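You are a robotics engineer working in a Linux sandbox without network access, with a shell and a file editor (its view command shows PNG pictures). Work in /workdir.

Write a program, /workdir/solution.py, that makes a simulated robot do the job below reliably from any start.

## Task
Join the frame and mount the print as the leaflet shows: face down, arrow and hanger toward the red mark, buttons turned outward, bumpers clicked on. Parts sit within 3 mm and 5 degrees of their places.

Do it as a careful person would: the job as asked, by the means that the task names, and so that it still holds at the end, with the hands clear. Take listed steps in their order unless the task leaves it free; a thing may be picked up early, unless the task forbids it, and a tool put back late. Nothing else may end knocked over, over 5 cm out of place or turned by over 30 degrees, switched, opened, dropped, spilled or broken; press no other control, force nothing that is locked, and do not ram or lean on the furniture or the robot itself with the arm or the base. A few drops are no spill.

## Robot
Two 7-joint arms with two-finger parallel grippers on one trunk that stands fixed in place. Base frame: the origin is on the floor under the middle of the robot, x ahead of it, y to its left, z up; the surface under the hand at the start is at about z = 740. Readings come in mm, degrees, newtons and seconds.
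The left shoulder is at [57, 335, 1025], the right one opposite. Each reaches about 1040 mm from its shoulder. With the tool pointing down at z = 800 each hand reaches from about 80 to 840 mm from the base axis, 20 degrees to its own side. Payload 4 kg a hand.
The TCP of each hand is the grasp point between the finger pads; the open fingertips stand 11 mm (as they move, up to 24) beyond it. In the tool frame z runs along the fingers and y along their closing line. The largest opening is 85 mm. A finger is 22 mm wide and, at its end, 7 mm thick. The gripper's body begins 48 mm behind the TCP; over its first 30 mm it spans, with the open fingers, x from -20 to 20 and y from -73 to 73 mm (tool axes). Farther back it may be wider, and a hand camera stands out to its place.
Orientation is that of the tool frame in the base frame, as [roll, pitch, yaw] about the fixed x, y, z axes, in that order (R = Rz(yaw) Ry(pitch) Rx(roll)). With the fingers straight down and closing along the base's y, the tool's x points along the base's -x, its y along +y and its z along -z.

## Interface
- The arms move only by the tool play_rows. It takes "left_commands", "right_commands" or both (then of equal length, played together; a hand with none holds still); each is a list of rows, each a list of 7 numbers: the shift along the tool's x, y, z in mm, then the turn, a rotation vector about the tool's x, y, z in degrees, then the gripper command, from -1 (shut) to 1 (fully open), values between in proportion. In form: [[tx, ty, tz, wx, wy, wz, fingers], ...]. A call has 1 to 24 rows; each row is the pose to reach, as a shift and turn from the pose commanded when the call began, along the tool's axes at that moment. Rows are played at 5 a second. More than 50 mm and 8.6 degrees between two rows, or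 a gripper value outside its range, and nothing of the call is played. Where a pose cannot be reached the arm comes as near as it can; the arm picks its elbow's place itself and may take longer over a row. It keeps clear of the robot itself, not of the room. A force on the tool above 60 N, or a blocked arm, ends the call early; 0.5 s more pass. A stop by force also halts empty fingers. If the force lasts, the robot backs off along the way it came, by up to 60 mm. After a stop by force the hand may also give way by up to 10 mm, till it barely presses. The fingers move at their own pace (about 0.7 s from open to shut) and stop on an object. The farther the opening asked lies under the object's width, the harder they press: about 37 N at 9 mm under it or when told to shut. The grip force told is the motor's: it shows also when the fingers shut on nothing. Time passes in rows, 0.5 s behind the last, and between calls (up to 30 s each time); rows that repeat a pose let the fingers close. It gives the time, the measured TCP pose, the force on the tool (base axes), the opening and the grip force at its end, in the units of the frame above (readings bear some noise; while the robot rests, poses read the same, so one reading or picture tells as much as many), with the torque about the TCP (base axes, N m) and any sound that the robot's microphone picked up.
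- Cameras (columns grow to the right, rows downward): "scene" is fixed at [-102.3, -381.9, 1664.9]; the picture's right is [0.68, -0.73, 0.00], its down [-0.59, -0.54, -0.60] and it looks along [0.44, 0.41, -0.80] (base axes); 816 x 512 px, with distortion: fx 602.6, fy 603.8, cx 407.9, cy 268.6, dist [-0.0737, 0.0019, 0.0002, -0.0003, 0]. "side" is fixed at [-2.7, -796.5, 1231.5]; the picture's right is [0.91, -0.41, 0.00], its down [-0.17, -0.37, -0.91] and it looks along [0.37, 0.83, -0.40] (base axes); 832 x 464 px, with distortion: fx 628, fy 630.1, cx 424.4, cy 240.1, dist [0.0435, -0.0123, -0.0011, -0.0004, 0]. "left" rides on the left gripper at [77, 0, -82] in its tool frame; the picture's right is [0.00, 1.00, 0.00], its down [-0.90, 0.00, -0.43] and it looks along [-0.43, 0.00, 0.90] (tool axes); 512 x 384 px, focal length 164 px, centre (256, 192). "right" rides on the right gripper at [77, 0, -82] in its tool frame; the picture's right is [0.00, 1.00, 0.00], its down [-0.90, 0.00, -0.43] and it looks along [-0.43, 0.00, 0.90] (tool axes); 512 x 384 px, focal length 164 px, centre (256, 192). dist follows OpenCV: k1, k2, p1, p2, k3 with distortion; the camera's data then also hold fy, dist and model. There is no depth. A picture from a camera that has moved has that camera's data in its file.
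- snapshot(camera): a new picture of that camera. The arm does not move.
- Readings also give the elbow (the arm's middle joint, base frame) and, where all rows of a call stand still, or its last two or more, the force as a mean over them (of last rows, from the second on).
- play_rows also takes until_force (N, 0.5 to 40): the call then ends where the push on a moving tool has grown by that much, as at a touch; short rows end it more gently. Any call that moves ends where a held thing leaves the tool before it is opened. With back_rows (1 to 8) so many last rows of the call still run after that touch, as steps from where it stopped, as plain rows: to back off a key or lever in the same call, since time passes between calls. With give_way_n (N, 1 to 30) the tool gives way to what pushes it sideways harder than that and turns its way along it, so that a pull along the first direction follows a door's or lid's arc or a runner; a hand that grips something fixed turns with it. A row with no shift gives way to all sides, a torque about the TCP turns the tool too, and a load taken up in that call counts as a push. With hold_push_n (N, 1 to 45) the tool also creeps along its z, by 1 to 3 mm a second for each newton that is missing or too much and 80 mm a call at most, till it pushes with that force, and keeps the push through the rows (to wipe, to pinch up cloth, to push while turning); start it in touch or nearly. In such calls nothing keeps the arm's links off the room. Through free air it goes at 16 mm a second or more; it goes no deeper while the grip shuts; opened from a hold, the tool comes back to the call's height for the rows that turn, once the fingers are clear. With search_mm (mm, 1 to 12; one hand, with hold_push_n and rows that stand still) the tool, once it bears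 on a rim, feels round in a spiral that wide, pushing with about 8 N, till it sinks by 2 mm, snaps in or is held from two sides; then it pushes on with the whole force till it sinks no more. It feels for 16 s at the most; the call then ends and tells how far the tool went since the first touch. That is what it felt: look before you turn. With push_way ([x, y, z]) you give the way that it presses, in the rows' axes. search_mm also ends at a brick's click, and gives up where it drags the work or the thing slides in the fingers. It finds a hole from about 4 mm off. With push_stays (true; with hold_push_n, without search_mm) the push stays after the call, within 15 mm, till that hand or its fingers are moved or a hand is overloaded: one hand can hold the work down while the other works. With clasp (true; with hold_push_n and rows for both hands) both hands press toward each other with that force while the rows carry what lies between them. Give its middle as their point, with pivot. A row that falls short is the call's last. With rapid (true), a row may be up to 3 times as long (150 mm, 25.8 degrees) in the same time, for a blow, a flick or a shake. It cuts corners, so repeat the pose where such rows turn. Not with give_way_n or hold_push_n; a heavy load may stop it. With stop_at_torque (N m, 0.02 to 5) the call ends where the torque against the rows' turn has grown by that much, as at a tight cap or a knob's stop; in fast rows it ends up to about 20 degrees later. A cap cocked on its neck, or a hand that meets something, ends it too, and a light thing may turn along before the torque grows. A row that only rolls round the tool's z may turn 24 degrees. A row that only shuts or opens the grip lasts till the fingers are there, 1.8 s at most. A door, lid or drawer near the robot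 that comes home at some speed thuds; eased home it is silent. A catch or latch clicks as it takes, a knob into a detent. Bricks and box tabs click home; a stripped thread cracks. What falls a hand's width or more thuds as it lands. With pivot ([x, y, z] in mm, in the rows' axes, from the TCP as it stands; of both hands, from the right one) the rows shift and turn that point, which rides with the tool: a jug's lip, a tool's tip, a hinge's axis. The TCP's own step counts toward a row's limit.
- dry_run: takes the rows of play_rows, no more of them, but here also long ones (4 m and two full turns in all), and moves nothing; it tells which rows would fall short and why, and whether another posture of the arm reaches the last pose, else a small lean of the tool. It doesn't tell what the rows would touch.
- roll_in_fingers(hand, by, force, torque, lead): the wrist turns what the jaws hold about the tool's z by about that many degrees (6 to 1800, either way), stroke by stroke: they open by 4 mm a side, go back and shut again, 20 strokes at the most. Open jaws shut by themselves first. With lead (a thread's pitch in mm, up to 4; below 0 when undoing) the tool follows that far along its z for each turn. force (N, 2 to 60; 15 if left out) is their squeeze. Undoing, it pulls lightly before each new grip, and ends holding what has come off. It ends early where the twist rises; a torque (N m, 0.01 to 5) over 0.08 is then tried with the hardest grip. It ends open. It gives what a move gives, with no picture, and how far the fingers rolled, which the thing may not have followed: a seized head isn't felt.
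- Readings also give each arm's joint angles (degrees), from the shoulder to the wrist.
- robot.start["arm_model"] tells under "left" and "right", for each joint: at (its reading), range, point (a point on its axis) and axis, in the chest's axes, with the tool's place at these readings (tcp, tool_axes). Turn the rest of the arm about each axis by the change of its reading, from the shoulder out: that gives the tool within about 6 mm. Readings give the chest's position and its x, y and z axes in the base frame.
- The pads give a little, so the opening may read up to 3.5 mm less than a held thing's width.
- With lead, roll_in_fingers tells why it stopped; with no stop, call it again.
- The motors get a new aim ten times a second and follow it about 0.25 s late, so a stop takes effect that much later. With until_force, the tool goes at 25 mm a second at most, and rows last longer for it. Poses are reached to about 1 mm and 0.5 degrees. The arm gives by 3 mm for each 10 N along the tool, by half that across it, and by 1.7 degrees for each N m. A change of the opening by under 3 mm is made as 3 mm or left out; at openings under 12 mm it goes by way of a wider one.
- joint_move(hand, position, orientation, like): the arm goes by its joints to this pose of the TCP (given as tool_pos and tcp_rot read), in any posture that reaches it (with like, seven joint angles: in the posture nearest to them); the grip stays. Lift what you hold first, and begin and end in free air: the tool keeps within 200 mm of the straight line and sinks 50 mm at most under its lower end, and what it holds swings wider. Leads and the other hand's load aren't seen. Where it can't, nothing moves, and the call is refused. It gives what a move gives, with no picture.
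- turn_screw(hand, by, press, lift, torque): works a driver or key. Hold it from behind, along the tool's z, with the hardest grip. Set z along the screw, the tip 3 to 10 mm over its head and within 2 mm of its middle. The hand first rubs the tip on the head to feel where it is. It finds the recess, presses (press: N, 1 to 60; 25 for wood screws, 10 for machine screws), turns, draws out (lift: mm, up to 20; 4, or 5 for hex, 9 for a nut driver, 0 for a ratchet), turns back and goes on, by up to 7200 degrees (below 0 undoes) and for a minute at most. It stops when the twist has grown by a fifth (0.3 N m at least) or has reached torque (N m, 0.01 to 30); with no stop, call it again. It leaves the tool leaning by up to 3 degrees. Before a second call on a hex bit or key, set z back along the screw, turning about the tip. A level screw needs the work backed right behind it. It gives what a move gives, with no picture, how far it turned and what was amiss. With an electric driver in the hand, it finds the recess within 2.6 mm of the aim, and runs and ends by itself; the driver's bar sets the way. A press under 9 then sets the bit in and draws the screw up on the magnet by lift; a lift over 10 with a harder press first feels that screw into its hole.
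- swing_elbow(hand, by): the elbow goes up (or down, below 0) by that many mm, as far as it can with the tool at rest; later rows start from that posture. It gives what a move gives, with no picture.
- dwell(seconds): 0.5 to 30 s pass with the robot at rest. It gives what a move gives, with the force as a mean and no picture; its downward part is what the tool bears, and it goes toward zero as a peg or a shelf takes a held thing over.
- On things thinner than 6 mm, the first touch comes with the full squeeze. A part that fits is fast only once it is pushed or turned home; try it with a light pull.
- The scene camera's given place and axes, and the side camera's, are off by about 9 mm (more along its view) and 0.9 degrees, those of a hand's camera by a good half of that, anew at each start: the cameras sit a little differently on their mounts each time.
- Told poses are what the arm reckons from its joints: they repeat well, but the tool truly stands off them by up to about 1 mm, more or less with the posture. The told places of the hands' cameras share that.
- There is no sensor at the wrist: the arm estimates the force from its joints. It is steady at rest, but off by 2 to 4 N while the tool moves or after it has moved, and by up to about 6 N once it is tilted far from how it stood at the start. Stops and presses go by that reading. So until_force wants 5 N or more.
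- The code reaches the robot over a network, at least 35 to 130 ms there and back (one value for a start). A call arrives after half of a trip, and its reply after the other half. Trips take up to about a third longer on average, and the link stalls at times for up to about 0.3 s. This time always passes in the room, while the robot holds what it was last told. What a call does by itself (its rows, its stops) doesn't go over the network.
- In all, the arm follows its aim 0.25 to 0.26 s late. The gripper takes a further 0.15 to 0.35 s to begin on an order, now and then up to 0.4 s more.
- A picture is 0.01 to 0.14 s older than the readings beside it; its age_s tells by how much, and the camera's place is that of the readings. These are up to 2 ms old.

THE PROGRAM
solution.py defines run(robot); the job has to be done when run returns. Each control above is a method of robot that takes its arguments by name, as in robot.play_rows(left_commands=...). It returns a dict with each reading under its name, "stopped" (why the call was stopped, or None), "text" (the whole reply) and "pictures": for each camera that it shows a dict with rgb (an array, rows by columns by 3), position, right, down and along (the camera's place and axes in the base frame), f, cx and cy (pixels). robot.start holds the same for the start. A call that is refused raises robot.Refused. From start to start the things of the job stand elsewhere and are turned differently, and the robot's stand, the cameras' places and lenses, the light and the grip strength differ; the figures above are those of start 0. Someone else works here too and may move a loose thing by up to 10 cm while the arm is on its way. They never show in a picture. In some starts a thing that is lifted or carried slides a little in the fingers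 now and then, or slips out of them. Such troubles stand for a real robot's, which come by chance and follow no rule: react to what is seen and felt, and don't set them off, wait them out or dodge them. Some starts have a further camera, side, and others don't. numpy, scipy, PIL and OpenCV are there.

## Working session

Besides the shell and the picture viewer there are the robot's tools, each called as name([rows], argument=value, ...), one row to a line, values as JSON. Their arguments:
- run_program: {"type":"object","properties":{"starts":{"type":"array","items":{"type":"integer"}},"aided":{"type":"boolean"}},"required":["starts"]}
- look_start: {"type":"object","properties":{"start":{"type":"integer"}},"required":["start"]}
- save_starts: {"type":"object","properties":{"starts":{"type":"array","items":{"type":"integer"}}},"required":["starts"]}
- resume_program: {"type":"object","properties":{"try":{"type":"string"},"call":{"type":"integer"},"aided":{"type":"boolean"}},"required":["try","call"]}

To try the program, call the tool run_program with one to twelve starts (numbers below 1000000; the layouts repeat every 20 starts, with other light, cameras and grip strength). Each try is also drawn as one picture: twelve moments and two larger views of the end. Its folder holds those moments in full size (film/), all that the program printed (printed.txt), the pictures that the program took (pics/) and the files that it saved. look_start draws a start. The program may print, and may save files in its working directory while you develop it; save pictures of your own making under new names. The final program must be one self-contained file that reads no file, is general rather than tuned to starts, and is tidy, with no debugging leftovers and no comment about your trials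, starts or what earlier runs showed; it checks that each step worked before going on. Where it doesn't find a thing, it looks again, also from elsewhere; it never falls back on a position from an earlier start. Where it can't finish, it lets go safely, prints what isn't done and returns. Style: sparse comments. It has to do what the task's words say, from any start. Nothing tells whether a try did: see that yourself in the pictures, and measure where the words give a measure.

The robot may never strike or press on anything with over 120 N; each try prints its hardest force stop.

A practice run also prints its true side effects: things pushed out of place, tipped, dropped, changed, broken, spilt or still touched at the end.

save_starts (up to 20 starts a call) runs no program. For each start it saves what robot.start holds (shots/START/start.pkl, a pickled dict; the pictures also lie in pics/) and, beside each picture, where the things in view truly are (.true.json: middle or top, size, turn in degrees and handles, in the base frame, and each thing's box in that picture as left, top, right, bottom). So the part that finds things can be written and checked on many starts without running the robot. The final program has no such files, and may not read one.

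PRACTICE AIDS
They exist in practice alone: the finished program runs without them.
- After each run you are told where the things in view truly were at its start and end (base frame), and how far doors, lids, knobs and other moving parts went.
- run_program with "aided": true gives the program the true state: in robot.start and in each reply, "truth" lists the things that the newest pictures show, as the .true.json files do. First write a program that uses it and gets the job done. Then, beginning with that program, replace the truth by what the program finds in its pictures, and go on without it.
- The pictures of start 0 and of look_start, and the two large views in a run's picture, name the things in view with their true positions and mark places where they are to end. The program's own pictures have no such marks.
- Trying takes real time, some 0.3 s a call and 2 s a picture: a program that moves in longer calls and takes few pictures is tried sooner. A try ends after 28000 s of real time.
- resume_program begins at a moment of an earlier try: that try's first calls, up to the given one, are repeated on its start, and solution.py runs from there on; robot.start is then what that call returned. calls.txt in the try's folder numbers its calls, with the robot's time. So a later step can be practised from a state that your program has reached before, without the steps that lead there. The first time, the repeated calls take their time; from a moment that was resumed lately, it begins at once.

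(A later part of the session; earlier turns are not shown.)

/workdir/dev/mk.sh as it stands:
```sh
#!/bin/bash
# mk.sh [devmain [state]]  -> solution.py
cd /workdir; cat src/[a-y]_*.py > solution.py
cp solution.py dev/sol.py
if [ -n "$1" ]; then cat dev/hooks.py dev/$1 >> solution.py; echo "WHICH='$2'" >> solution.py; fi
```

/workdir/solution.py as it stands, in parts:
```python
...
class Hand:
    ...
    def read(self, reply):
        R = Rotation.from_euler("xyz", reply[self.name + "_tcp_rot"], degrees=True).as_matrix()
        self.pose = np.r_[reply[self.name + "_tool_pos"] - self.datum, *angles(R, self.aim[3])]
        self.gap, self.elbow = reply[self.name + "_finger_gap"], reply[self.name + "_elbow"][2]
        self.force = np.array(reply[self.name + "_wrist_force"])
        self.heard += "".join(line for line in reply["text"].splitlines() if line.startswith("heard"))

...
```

```bash
cd /workdir && cat src/f_keys.py src/g_sheets.py
```

```text
    def small_parts(self, view, kind):
        """The feet of what may be loose parts of this kind, each with a score."""
        out = []
        for uv, even in specks(view, kind):
            for level in TOP, self.stack, FLOOR, BOARD, TABLE:
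                foot = view.ground(uv, level + (10 if kind is BUMPERS else 7))
                foot[2] = level
                if self.ground(foot) == level:
                    x, y, _ = local(foot, self.jig)
                    bracket = level == FLOOR and abs(x) > 55 and abs(y) > 80 and kind is BUMPERS
                    if even > 0.4 and -222 < x < 160 and not bracket and all(apart((x, y), p) > 9 for p in self.passed):
                        out.append((even, foot))
                    break
        return out

    def examine(self, spot, kind, sighted=False):
        """Looks straight down on a spot; gives the foot and the lie of the part there, or None."""
        self.use(self.reaching(np.r_[spot[:2], 830])).opening = 30
        view = self.look_down(spot)
        seen = {k.name: [foot for _, foot in self.small_parts(view, k)] for k in (KEYS, BUMPERS)}
        feet = [foot for foot in seen[kind.name] if apart(foot, spot) < 18] or [spot] * sighted
        score, foot, lie = max((match_lie(view, foot, kind) for foot in feet), key=lambda t: t[0], default=(0, None, None))
        log('examined', spot, score, foot, lie and kind.lies.index(lie))
        if score < 0.55:
            return None
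        self.others = [other for group in seen.values() for other in group if 11 < apart(other, foot) < 60]
        return foot, lie

    def find_part(self, kind, hand):
        """Looks where the last part was left, and then round the jig; the parts in this hand's reach come first."""
        spots = [(-20, -70, 905, 0), (-20, 70, 905, 0), (0, 0, 905, 90 * hand.side), (0, 70, 905, 270), (0, -90, 905, 90), (-90, 0, 905, 0),
                 (60, 0, 905, 180), (0, -250, 905, 90), (-60, 280, 960, 0), (20, 280, 960, 180), (-60, -280, 905, 0)]
        last, self.last = self.last, None
        if last is not None:
            found = self.examine(last, kind)
            if found:
                return found
            x, y, _ = local(last[:3], self.jig)
            spots.insert(0, (min(x, 20), y, 930, 90 * hand.side))
        for least in 0.85, 0.4:
            tried = []
            for spot in spots:
                self.use(hand if hand.margin(self.at(*spot)) > -60 else self.reaching(self.at(*spot)))
                parts = self.small_parts(self.visit(*spot), kind)
                log('specks', [np.r_[f, e] for e, f in parts])
                for even, foot in sorted(parts, key=lambda p: -p[0] - (hand.margin(p[1] + [0, 0, 50]) > 20)):
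                    if even > least and all(apart(foot, p) > 8 for p in tried):
                        tried.append(foot)
                        found = self.examine(foot, kind, sighted=True)
                        if found:
                            return found
        raise Trouble(f"a {kind.name} was not found")

    def plan_pinch(self, hand, foot, tips, sides, pitches):
        """The cost, pose and opening for fingertips over a foot; sides are (yaw, width, length, cost). Skew and lean find room."""
        plans = [(cost + abs(skew) / 24 + abs(pitch - pitches[0]) / 20 + 2 * bool(skew or pitch - pitches[0]) + hand.twist(yaw) / 200,
                  yaw + skew, pitch, width, width + 8 + length * abs(np.sin(np.radians(skew))))
                 for side, width, length, cost in sides for yaw in hand.yaws(side, 360)
                 for skew in ((0, 12, -12, 24, -24) if length else (0,)) for pitch in pitches if hand.twist(yaw + skew) <= 150]
        best = np.inf, None, None
        for cost, yaw, pitch, width, opening in sorted(plans):
            pose = np.r_[0, 0, 0, yaw, rz(yaw)[:2, 1] * pitch]
            pose[:3] = foot[:3] + [0, 0, max(tips, 0.9 + 11 * abs(np.sin(np.radians(pitch))))] - tip(width) * axes(pose)[:, 2]
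            if cost < best[0] and hand.margin(pose, pose[4:]) > 0:
                room = self.room(pose, opening)
                best = min(best, (cost + 4 * max(3 - room, 0) + 0.5 * max(6 - room, 0), pose, opening), key=lambda t: t[0])
        return best

    def pinch(self, foot, pose, opening, refit):
        """Lifts a small part, after a last look if it stands upright; gives the place of its foot from the tool, or None."""
        hand = self.hand
        hand.opening = opening
        self.travel(pose + [0, 0, 55, 0, 0, 0])
        self.last = foot
        if refit:
            seen, share = refit(hand.look(), foot)
            log('pinch', pose, opening, 'seen', seen, seen - foot, share)
            if share < 0.4 or apart(seen, foot) > 5:
                return None
            foot, pose = seen, pose + np.r_[seen - foot, 0, 0]
        hand.settle(pose[:3] + [0, 0, 20], pose[3])
        held = not hand.height(pose[2], step=4, until_force=7) and 9 < hand.grip(0) < 21
        grip = np.r_[local(foot[:3], hand.pose), 0] * [1, 0, 1, 0]
        log('grip', grip, hand.gap)
        if not held:
            hand.grip(opening)
        hand.height(max(pose[2] + 25, 828))
        return grip if held else None

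    def put_down(self, pitch=None):
        """Stands the held part inside the frame, with the tool at its present lean or at a new one."""
        hand, spot = self.hand, self.at(-15, 0, self.stack)
        if pitch is None:
            pitch = hand.want[4:] @ rz(hand.want[3])[:2, 1]
        sides = [(a, hand.gap, 0, abs(wrap(a - hand.want[3])) / 180 - hand.margin(spot + [0, 0, 20, 0], rz(a)[:2, 1] * pitch) / 100)
                 for a in self.jig[3] + np.arange(0, 360, 45)]
        _, pose, _ = self.plan_pinch(hand, spot, 0, sides, [pitch])
        self.travel(pose + [0, 0, 18, 0, 0, 0])
        hand.height(pose[2] - 3, step=2, until_force=6)
        hand.grip(hand.gap + 10)
        hand.height(828)
        self.last = spot

    def fetch(self, kind, hand):
        """Lifts a part upright and square with this hand. One that cannot be taken so is first set right inside the frame."""
        missed = []
        for _ in range(12):
            foot, lie = self.find_part(kind, hand)
            upright, plans = lie is kind.lies[0], []

            def sides(yaws, width, length, cost):
                return [(a, width, length, cost + 5 * sum(apart(foot, p) < 5 and abs(wrap(a - p[3], 180)) < 30 for p in missed)) for a in foot[3] + yaws]
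            along = sides(np.arange(0, 360, min(lie.period, 180)), lie.width, lie.length, 0)
            across = sides(np.array([90, 270]), lie.length, lie.width, 2.5) if lie.length else []
            for h in self.left, self.right:
                cost, *plan = self.plan_pinch(h, foot, lie.tips, along + across, (0, 12, -12, 22, -22))
                plans.append((cost + 5 * (h is not hand) + 10 * (not upright), h, *plan, None))
                if not upright:
                    cost, *plan = self.plan_pinch(h, foot, lie.tips, sides(np.arange(0, 360, lie.period), lie.width, 0, 0), [-25])
                    plans.append((cost + 2 * (h is not hand), h, *plan, 50))
            cost, taker, pose, opening, tumble = min(plans, key=lambda p: p[0])
            log('plan', cost, taker.name, pose, opening, tumble)
            if pose is None:
                self.passed.append(local(foot[:3], self.jig))
                continue
            self.use(taker)
            grip = self.pinch(foot, pose, opening, kind.refit if upright else None)
            if grip is None:
                missed.append(np.r_[foot[:3], pose[3]])
                continue
            square = not pose[4:].any() and abs(wrap(pose[3] - foot[3], lie.period)) < 1 and hand.gap < lie.width + 1.5
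            if upright and taker is hand and square:
                return grip
            self.put_down(tumble)
        raise Trouble(f"a {kind.name} could not be picked up")

    def insert_key(self, grip, socket):
        """Dips one corner in, slides it into the socket's corner and stands the key up; tells whether it sank."""
        hand = self.hand
        socket[3] = hand.yaws(socket[3], 180)[0]
        self.travel(np.r_[beside(socket, 10 - grip[0], 0, 24 - grip[2]), 0, 0])
        seen, share = fit([hand.look()], lambda x: placed(SOCKET, x), socket, [2, 2, 0, 0], lambda v: -v.rgb[..., 0], (4, 2, 2), loop(6))
        log('socket', seen - socket, share)
        if share < 0.5:
            return False
        socket[:2] = seen[:2]
        way = max(np.array(CORNERS) * [0.6, 0.8], key=lambda w: hand.margin(socket + [0, 0, 30, 0], rz(socket[3])[:, :2] @ [-12 * w[1], 12 * w[0]]))

        def put(along, z, tilt, **how):
            hand.carry(grip, beside(socket, *(along * way), z), (-tilt * way[1], tilt * way[0]), **how)
        put(-2.8, 6, 12)
        put(-2.8, -2.3, 12, step=2, bears=True)
        put(2.8, -2.3, 12, step=1.5, bears=True)
        put(2.2, -3.5, 0, rate=2, bears=True)
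        put(0.3, -7.5, 0, step=2, bears=True)
        log('sunk', hand.pose[2] + grip[2] - TOP, hand.force)
        return hand.pose[2] + grip[2] < TOP - 4

    def key_home(self, socket):
        """Presses down a key that stands in the socket; tells whether one is in it and flush."""
        hand = self.hand
        hand.opening = 30
        view = self.look_down(socket)
        off, _, _ = view.plan(unlike(view, KEYS), socket, (5, 1.5), 0.5)
        log('socket colour', np.median(off))
        if np.median(off) > 0.09:
            return False
        self.travel(np.r_[socket[:2], 828, hand.yaws(socket[3], 180)[0], 0, 0])
        rise = self.feel(socket, TOP)
        for force, more in (40, 0), (45, 0), (45, 2):
            if rise > 10.5:
                break
            self.press(force, more)
            rise = self.feel(socket, TOP)
            if rise < 1:
                break
        hand.height(828)
        return rise < 2

    def set_part(self, kind, spot, enter, home):
        """Fetches a key or a bumper, enters it at its spot and presses it home."""
        hand = self.reaching(self.at(*spot) + [0, 0, 50, 0])
        for attempt in range(6):
            if attempt:
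                self.sight_jig()
            seat, hand.heard = self.at(*spot), ""
            try:
                if not enter(self.fetch(kind, hand), seat):
                    hand.height(828)
                    self.put_down()
                    continue
                hand.grip(hand.gap + 9)
                self.last = seat
            except Upset:
                self.last = self.hand.pose[:3] + tip(0) * axes(self.hand.pose)[:, 2]
                self.hand.let_go()
            if apart(self.last, seat) < 25:
                self.use(hand)
                if home(seat):
                    self.passed.append(spot)
                    self.last = None
                    return
        raise Trouble(f"a {kind.name} did not go home")

    def join_frame(self):
        self.use(self.right)
        self.sight_jig()
        spots = [(81.1 * i, 106.1 * j, TOP, -45 * i * j) for i, j in CORNERS]
        for spot in sorted(spots, key=lambda s: self.right.margin(self.at(*s))):
            self.set_part(KEYS, spot, self.insert_key, self.key_home)

    def level_tool(self, roll, pitch, bank=0):
        """The tool points along the jig's y, down by pitch; at roll 0 its camera is on top, at 90 toward the red mark."""
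        return rz(self.jig[3]) @ turn([0, bank, 0]) @ turn([90 - pitch, 0, 0]) @ rz(-90 - roll) @ DOWN

    def grip_edge(self, hand, edge, R, bite, thick):
        hand.bring([0, 0, tip(2) + 16], edge, R)
        if hand.bring([0, 0, tip(2) - bite], edge, R, step=5, until_force=7) or hand.grip(0) < 0.4 * thick:
            raise Upset("a sheet was not gripped by its edge")
        log('edge', hand.gap)

    def grip_top(self, top, thick):
        self.left.opening = 26
        self.left.go(top + [0, 0, 78, 0], top[3] + 90, (0, 0))
        self.grip_edge(self.left, top, axes(self.left.want), 20, thick)

    def face_racks(self):
        """From this posture the right arm turns its tool level without flipping the wrist."""
        hand = self.use(self.right)
        hand.opening = 26
        hand.go(self.at(0, 0, 940), self.jig[3] - 90, (0, 0))
        hand.unfold(hand.want)

    def sight_fallen(self, near, upper, rack):
        """The middle and axes of a fallen sheet. Its top edge is toward upper, or where it has toppled to."""
        taken = [self.at(x, y, BOARD + 65)[:3] for x, y, _ in self.sheets] + [self.at(0, 0, self.stack)[:3]]

        def weight(middles):
            free = (np.linalg.norm(middles[:, None] - taken, axis=2) > 22).all(1) & on_board(*local(middles, self.jig).T[:2])
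            return free * np.where(np.linalg.norm(middles - rack[:3], axis=1) < 15, 1.3, 1)
        self.use(self.left)
        x, y, _ = local(near, self.jig)
        for dx in 0, -70, 70:
            views = [self.visit(min(x + dx, 40), y, 960, yaw) for yaw in (0, 90, 180, 270)]
            pose, score = find_loose_sheet(views, np.r_[resting_poses(self.at(x + dx, y, 0)), [[*rack, 0, 0]] * 50], weight)
            log('fallen', local(pose[:3], self.jig), pose[3:], score)
            if score > 0.5:
                _, long, top = sheet_axes(pose).T
                long, top = long * np.sign(long[1]), top * np.sign(top @ (upper + np.r_[(pose[:3] - near)[:2] / 100, 0]))
                return pose[:3] - [0, 0, 2 - 2 * abs(top[2])], np.c_[np.cross(long, top), long, top]
        raise Trouble("a sheet that had slipped was not found")

    def plan_scoop(self, middle, S):
        """How the right hand can get a finger under the near edge: its pitch, its axes in the sheet's, and the edge's point."""
        hand, up = self.right, np.sign(S[2, 0])
        blocks = self.blocks() + [(self.at(-30, 0, BOARD), 172, 440), (self.at(0, 0, TABLE), 999, 999)]
        for pitch, skew, along, roll in product((0, 12, 24, 32, 40, 48), (0, -12, 12, -24, 24), (30, 15, 0, 45, -15, -30, -45), (0, 180)):
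            G, edge = turn([90 + skew, 0, 0]) @ rz(-90 - roll) @ DOWN, np.array([0, -90, along])
            R = S @ turn([0, 0, up * pitch]) @ G
            pose = np.r_[middle + S @ edge + R @ (G.T @ [10 * up, 0, 0] - [0, 0, tip(2) - BITE]), *angles(R, -90 - roll)]
            if hand.twist(pose[3]) < 140 and R[1, 2] > 0.6 and hand.margin(pose, pose[4:]) > 0 and clearance(pose, gripper(26), blocks) > (0.5 if pitch > 24 else 3):
                return up * pitch, G, edge, pose
        raise Trouble("a sheet that had slipped lies where no finger gets under it")

    def recover_sheet(self, middle, S, top, thick):
        """The right hand lifts a fallen sheet by its near edge, about the far one, and hands it upright to the left."""
        pitch, G, edge, pose = self.plan_scoop(middle, S)
        log('scoop', pitch, edge, pose)
        hand, R, end = self.right, axes(pose), np.array([0, 0, tip(2) - BITE])
        self.face_racks()
        hand.go(np.r_[(pose[:3] - 45 * R[:, 2])[:2], 940], pose[3], pose[4:])
        for over in 50, 0:
            hand.go(pose[:3] - 45 * R[:, 2] + [0, 0, over])
            hand.keep_elbow(950 + over, 1500)
        if hand.go(pose, step=4, until_force=7):
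            raise Upset("a sheet was not gripped by its edge")
        far = middle + S @ (edge * [1, -1, 1])
        for share in 0.2, 0.4, 0.7, 1:
            hand.bring(end, far - S @ turn([0, 0, pitch * share]) @ [0, 180, 0], R, step=8, bears=True)
            if share == 0.2:
                hand.grip(0)
        log('scooped', hand.gap)
        if not 0.4 * thick < hand.gap < thick + 2:
            raise Upset("a sheet was not gripped by its edge")
        hand.height(hand.want[2] + 25, step=15)
        hand.shift([0, -30, 1010 - hand.want[2]])
        hand.bring(end, beside(top, 0, -90, edge[2] - 25), rz(top[3]) @ G)
        hand.shift([0, 0, -40])
        self.grip_top(top, thick)
        hand.grip(26)
        hand.shift([0, -60, 0])

    def take_sheet(self, x, y, passed, thick):
        """The right hand takes a sheet by its near edge, from its rack or from the left hand, and brings it over the frame."""
        hand, R, z = self.right, self.level_tool(0, 0), BOARD + 103 + 140 * passed
        self.face_racks()
        hand.bring([0, 0, tip(2) - BITE], self.at(x, y - 135, z + 80), R)
        hand.keep_elbow(1020, 1500)
        self.grip_edge(hand, self.at(x, y - 90, z), R, BITE, thick)
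        if passed:
            self.left.grip(30)
            self.left.shift([0, 0, 60])
            self.park(self.left)
        hand.height(max(z, 905), step=15)
        hand.go(self.at(max(x, -110), -15, 955))
        hand.keep_elbow(880, 920)  # with a high elbow the wrist would flip over in the roll
        hand.bring(np.zeros(3), self.at(38, -80, 930), self.level_tool(90, 15))

    def fetch_sheet(self, thick):
        """A sheet that stands the wrong way round is first lifted and turned by the left hand."""
        (x, y, reverse), fell = self.sheets.pop(0), None
        for _ in range(4):
            try:
                self.left.opening = 26
                if fell:
                    self.recover_sheet(*self.sight_fallen(*fell, self.at(x, y, BOARD + 65)), self.at(x, y, BOARD + 270), thick)
                elif reverse:
                    self.grip_top(self.at(x, y, BOARD + 130), thick)
                    self.left.shift([0, 0, 140])
                passed = bool(fell or reverse)
                if reverse:
                    self.left.go(yaw=self.jig[3] + 270)
                    reverse = False
                return self.take_sheet(x, y, passed, thick)
            except Upset:
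                hand = self.left if self.left.opening == 0 else self.right
                reverse = reverse and self.left.pose[3] < self.jig[3] + 180
                R = axes(hand.pose)
                fell = hand.pose[:3] + 95 * R[:, 2], R[:, 0] * np.sign(R[2, 0] + 0.5) if hand is self.right else -R[:, 2]
                for hand in hand, self.right, self.left:
                    hand.let_go()
                    self.park(hand)
        raise Trouble("a sheet could not be brought to the frame")

    def lay_sheet(self, thick, level):
        """The far edge goes in first, corner ahead; the lower finger then lets the near edge down like a shoehorn."""
        hand, corner = self.right, np.array([27, 0, tip(2) - BITE + 180])

        def put(x, y, z, bank, **how):
            hand.bring(corner, self.at(x, y, z + thick / 2), self.level_tool(90, 25, bank), **how)
        put(59, 80, TOP + 40, 10)
        put(59, 80, TOP + 8, 10)
        log(things(self))
        put(59, 80, level + 3, 10, step=3, bears=True)
        put(68.5, 80, level + 3, 10, step=2, bears=True)
        put(68, 80, level + 3, 0, rate=2, bears=True)
        put(66, 88, level + 1, 0, step=2, bears=True)
        put(65.5, 88, level - 1.5, 0, step=2, bears=True)
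        hand.grip(40)
        down = -np.sign(axes(hand.want)[2, 1])
        for pitch, slope, depth in (32, 14, 12), (42, 9.5, 12), (60, 7.5, 11), (75, 6.5, 10):
            edge = self.at(38, 88 - 180 * np.cos(np.radians(slope)), LIP + 180 * np.sin(np.radians(slope)) + 1)
            hand.bring([0, 20 * down, tip(40) - depth], edge, self.level_tool(90, pitch), step=5, rate=4, bears=True)
        for y, z in (-93, 2), (-93, -1), (-89, -1):
            hand.bring([0, 20 * down, tip(40)], self.at(38, y, TOP + z), self.level_tool(90, 90), step=1.5, rate=4, bears=True)
        hand.height(835)

    def sweep(self, way, wall):
        """Both fingertips slide inward over one side of the frame, and push a sheet that rides on it into the rebate."""
        side = self.at(0, 0, TOP, way)
        start, end = beside(side, wall + 32, 0, tip(70)), beside(side, wall + 10, 0, 0)
        hand = self.use(self.reaching(start + [0, 0, 20, 0]))
        hand.opening = 70
        self.travel(np.r_[start[:2], start[2] + 16, hand.yaws(side[3], 180)[0], 0, 0])
        hand.height(start[2] - 4, step=3, until_force=6)
        log('sweep', way, hand.pose[2] - start[2])
        hand.go([*end[:2], hand.pose[2] - 0.3], step=3, until_force=12)
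        hand.height(828)

    def lies_flat(self, level):
        hand = self.use(self.right)
        self.travel(np.r_[self.at(0, 0, max(hand.want[2], 828))[:3], hand.yaws(self.jig[3], 90)[0], 0, 0])
        flat = all(self.feel(self.at(x, y, 0), level) < 2.5 for x, y in ((-50, 0), (38, -76)))
        hand.height(835)
        return flat

    def bed_sheet(self, level):
        for way, wall in ((180, 66), (270, 91), (0, 66), (90, 91)) * 3:
            if self.lies_flat(level):
                return
            self.sweep(way, wall)
        raise Trouble("a sheet does not lie flat in the frame")

    def mount_sheet(self, thick):
        self.use(self.right)
        self.sight_jig()
        level = max(self.stack, LIP)
        self.fetch_sheet(thick)
        try:
            self.lay_sheet(thick, level)
        except Upset:
            self.right.let_go()
            self.park(self.right)
        self.bed_sheet(level + thick)
        self.stack = level + thick

    def mount_print(self):
        self.mount_sheet(1)
        view = self.sight_jig()
        t, seen, grid = view.plan(tints(view), self.at(0, 0, self.stack), (60, 60), 1)
        arrow = grid[seen & (t[..., 1] > 0.6) & (t[..., 2] < 0.3)]
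        log('arrow', len(arrow), arrow.mean(0))
        if len(arrow) < 60 or arrow[:, 0].mean() < 0:
            raise Trouble("the print's arrow is not seen toward the red mark")
```

```bash
cd /workdir && cat src/h_back.py src/y_run.py; cat dev/st.py
```

```text
    def swing_button(self, button, by):
        """The fin is taken toward its tail, so that the fingers clear the frame as they turn."""
        hand = self.hand
        yaw = next(a for a in hand.yaws(button[3], 180) if hand.twist(a + by) <= 150)
        hand.go(beside(button, -5, 0, 47), yaw)
        hand.settle(beside(button, -5, 0, 12 + tip(3)), within=0.5)
        hand.height(button[2] + 1.5 + tip(3), step=2, until_force=6)
        if hand.pose[2] - tip(3) < TOP + 1.5 and hand.grip(0) > 1.5:
            pivot = np.r_[placed([5, 0, 0], np.r_[hand.want[:3], button[3]]), button[3]]
            arc = np.linspace(0, by, int(abs(by) / 6) + 2)[1:]
            poses = [np.r_[placed([-5, 0, 0], pivot + [0, 0, 0, a]), yaw + a, 0, 0] for a in arc]
            hand.play(poses, bears=True)
            hand.want = poses[-1]

    def turn_button(self, shut):
        hand = self.use(self.reaching(shut + [0, 0, 50, 0]))
        hand.opening = 8
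        for slack in range(3, 9):
            button, share = fit_button(self.look_down(shut), shut)
            left = min(wrap(shut[3] - button[3]), 90)
            button[3] = shut[3] - left
            log('button', local(button[:3], shut), left, share)
            if share < 0.5:
                hand.go(yaw=hand.yaws(hand.want[3] + 45, 90)[0])
            elif -10 < left < slack:
                return
            else:
                with suppress(Upset):
                    self.swing_button(button, left + 2.5)
                hand.grip(8)
                hand.height(828)
        raise Trouble("a button did not turn outward")

    def turn_buttons(self):
        self.sight_jig()
        for x, y, yaw in BUTTONS:
            self.turn_button(self.at(x, y, self.stack + 1, yaw))

    def slip_on(self, grip, stud):
        """Sets the held bumper over its stud; tells whether it sank."""
        hand = self.hand
        seen = find_stud(self.look_down(stud), stud)
        if seen is None:
            return False
        log('stud', seen - stud)
        stud[:] = *seen[:3], hand.yaws(self.jig[3], 90)[0]
        hand.carry(grip, beside(stud, 0, 0, 14))
        hand.settle(beside(stud, -grip[0], 0, 5 - grip[2]), within=0.4)
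        hand.shift([0, 0, -12], step=1.5, until_force=6)
        log('foot', hand.pose[2] + grip[2] - self.stack, hand.force, local(hand.pose[:3], stud))
        return hand.pose[2] + grip[2] < self.stack + 4

    def bumper_home(self, stud):
        """Presses on a bumper that stands over the stud; tells whether it has clicked on."""
        hand = self.hand
        for force, more in (35, 0), (45, 0), (45, 2), (0, 0):
            stands = abs(self.feel(stud, self.stack + 11)) < 2.5
            if not (stands and force) or "snap" in hand.heard:
                break
            self.press(force, more)
        hand.height(828)
        return stands and "snap" in hand.heard

    def set_bumpers(self):
        self.sight_jig()
        for x, y in STUDS:
            self.set_part(BUMPERS, (x, y, self.stack + 6), self.slip_on, self.bumper_home)

def run(robot):
    job = Job(robot)
    steps = [("finding the jig and the sheets", job.survey), ("laying the mouldings", job.lay_frame), ("pressing in the keys", job.join_frame),
             ("laying in the acrylic", partial(job.mount_sheet, 2)), ("laying in the mount", partial(job.mount_sheet, 2)),
             ("laying in the print", job.mount_print), ("laying in the back", partial(job.mount_sheet, 3)),
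             ("turning the buttons", job.turn_buttons), ("clicking on the bumpers", job.set_bumpers)]
    try:
        while steps:
            steps[0][1]()
            save(job, len(steps))
            steps.pop(0)
    except (Trouble, robot.Refused) as why:
        print(f"Stopped, as {why}. Not done: {', '.join(name for name, _ in steps)}.")
    for hand in job.hand, job.left, job.right:
        with suppress(Trouble, robot.Refused):
            if steps and hand.opening == 0:
                hand.let_go()
            job.park(hand)
import sys,glob,re,numpy as np
for r in sorted(glob.glob(f'/workdir/runs/{sys.argv[1]}_*')):
    L=open(r+'/log.txt').read().split('\n'); ph=[l for l in L if l.startswith('STATE')]
    c=lambda p:sum(l.startswith(p) for l in L)
    ex=[float(l.split(']')[1].split()[0]) for l in L if l.startswith('examined')]
    fl=sum(1 for l in L if re.match(r'#\d+ r',l) and ' 0. 0. ] err' in l and int(l.split('q [')[-1].strip(' ]').split()[5])<0)
    print(r[14:],'calls',[int(l.split()[3]) for l in ph],'held',c('held'),'exam',len(ex),'min %.2f'%min([e for e in ex if e>0] or [0]),'grip',c('grip'),'sweep',c('sweep'),'button',c('button'),'stray',c('stray'),'flip',fl,'short',sum('out of reach' in l for l in L))
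    for l in L:
        if l.startswith('!!') or 'Error' in l: print('    ',l[:260])
    p=open(r+'/printed.txt').read().strip()
    if p: print('    >',p[-200:])
```

```bash
cd /workdir && dev/mk.sh none.py && python3 -c "import ast;ast.parse(open('solution.py').read())" && df -h . | tail -1
```

```text
/dev/vda        252G  7.9G   74G  10% /
```

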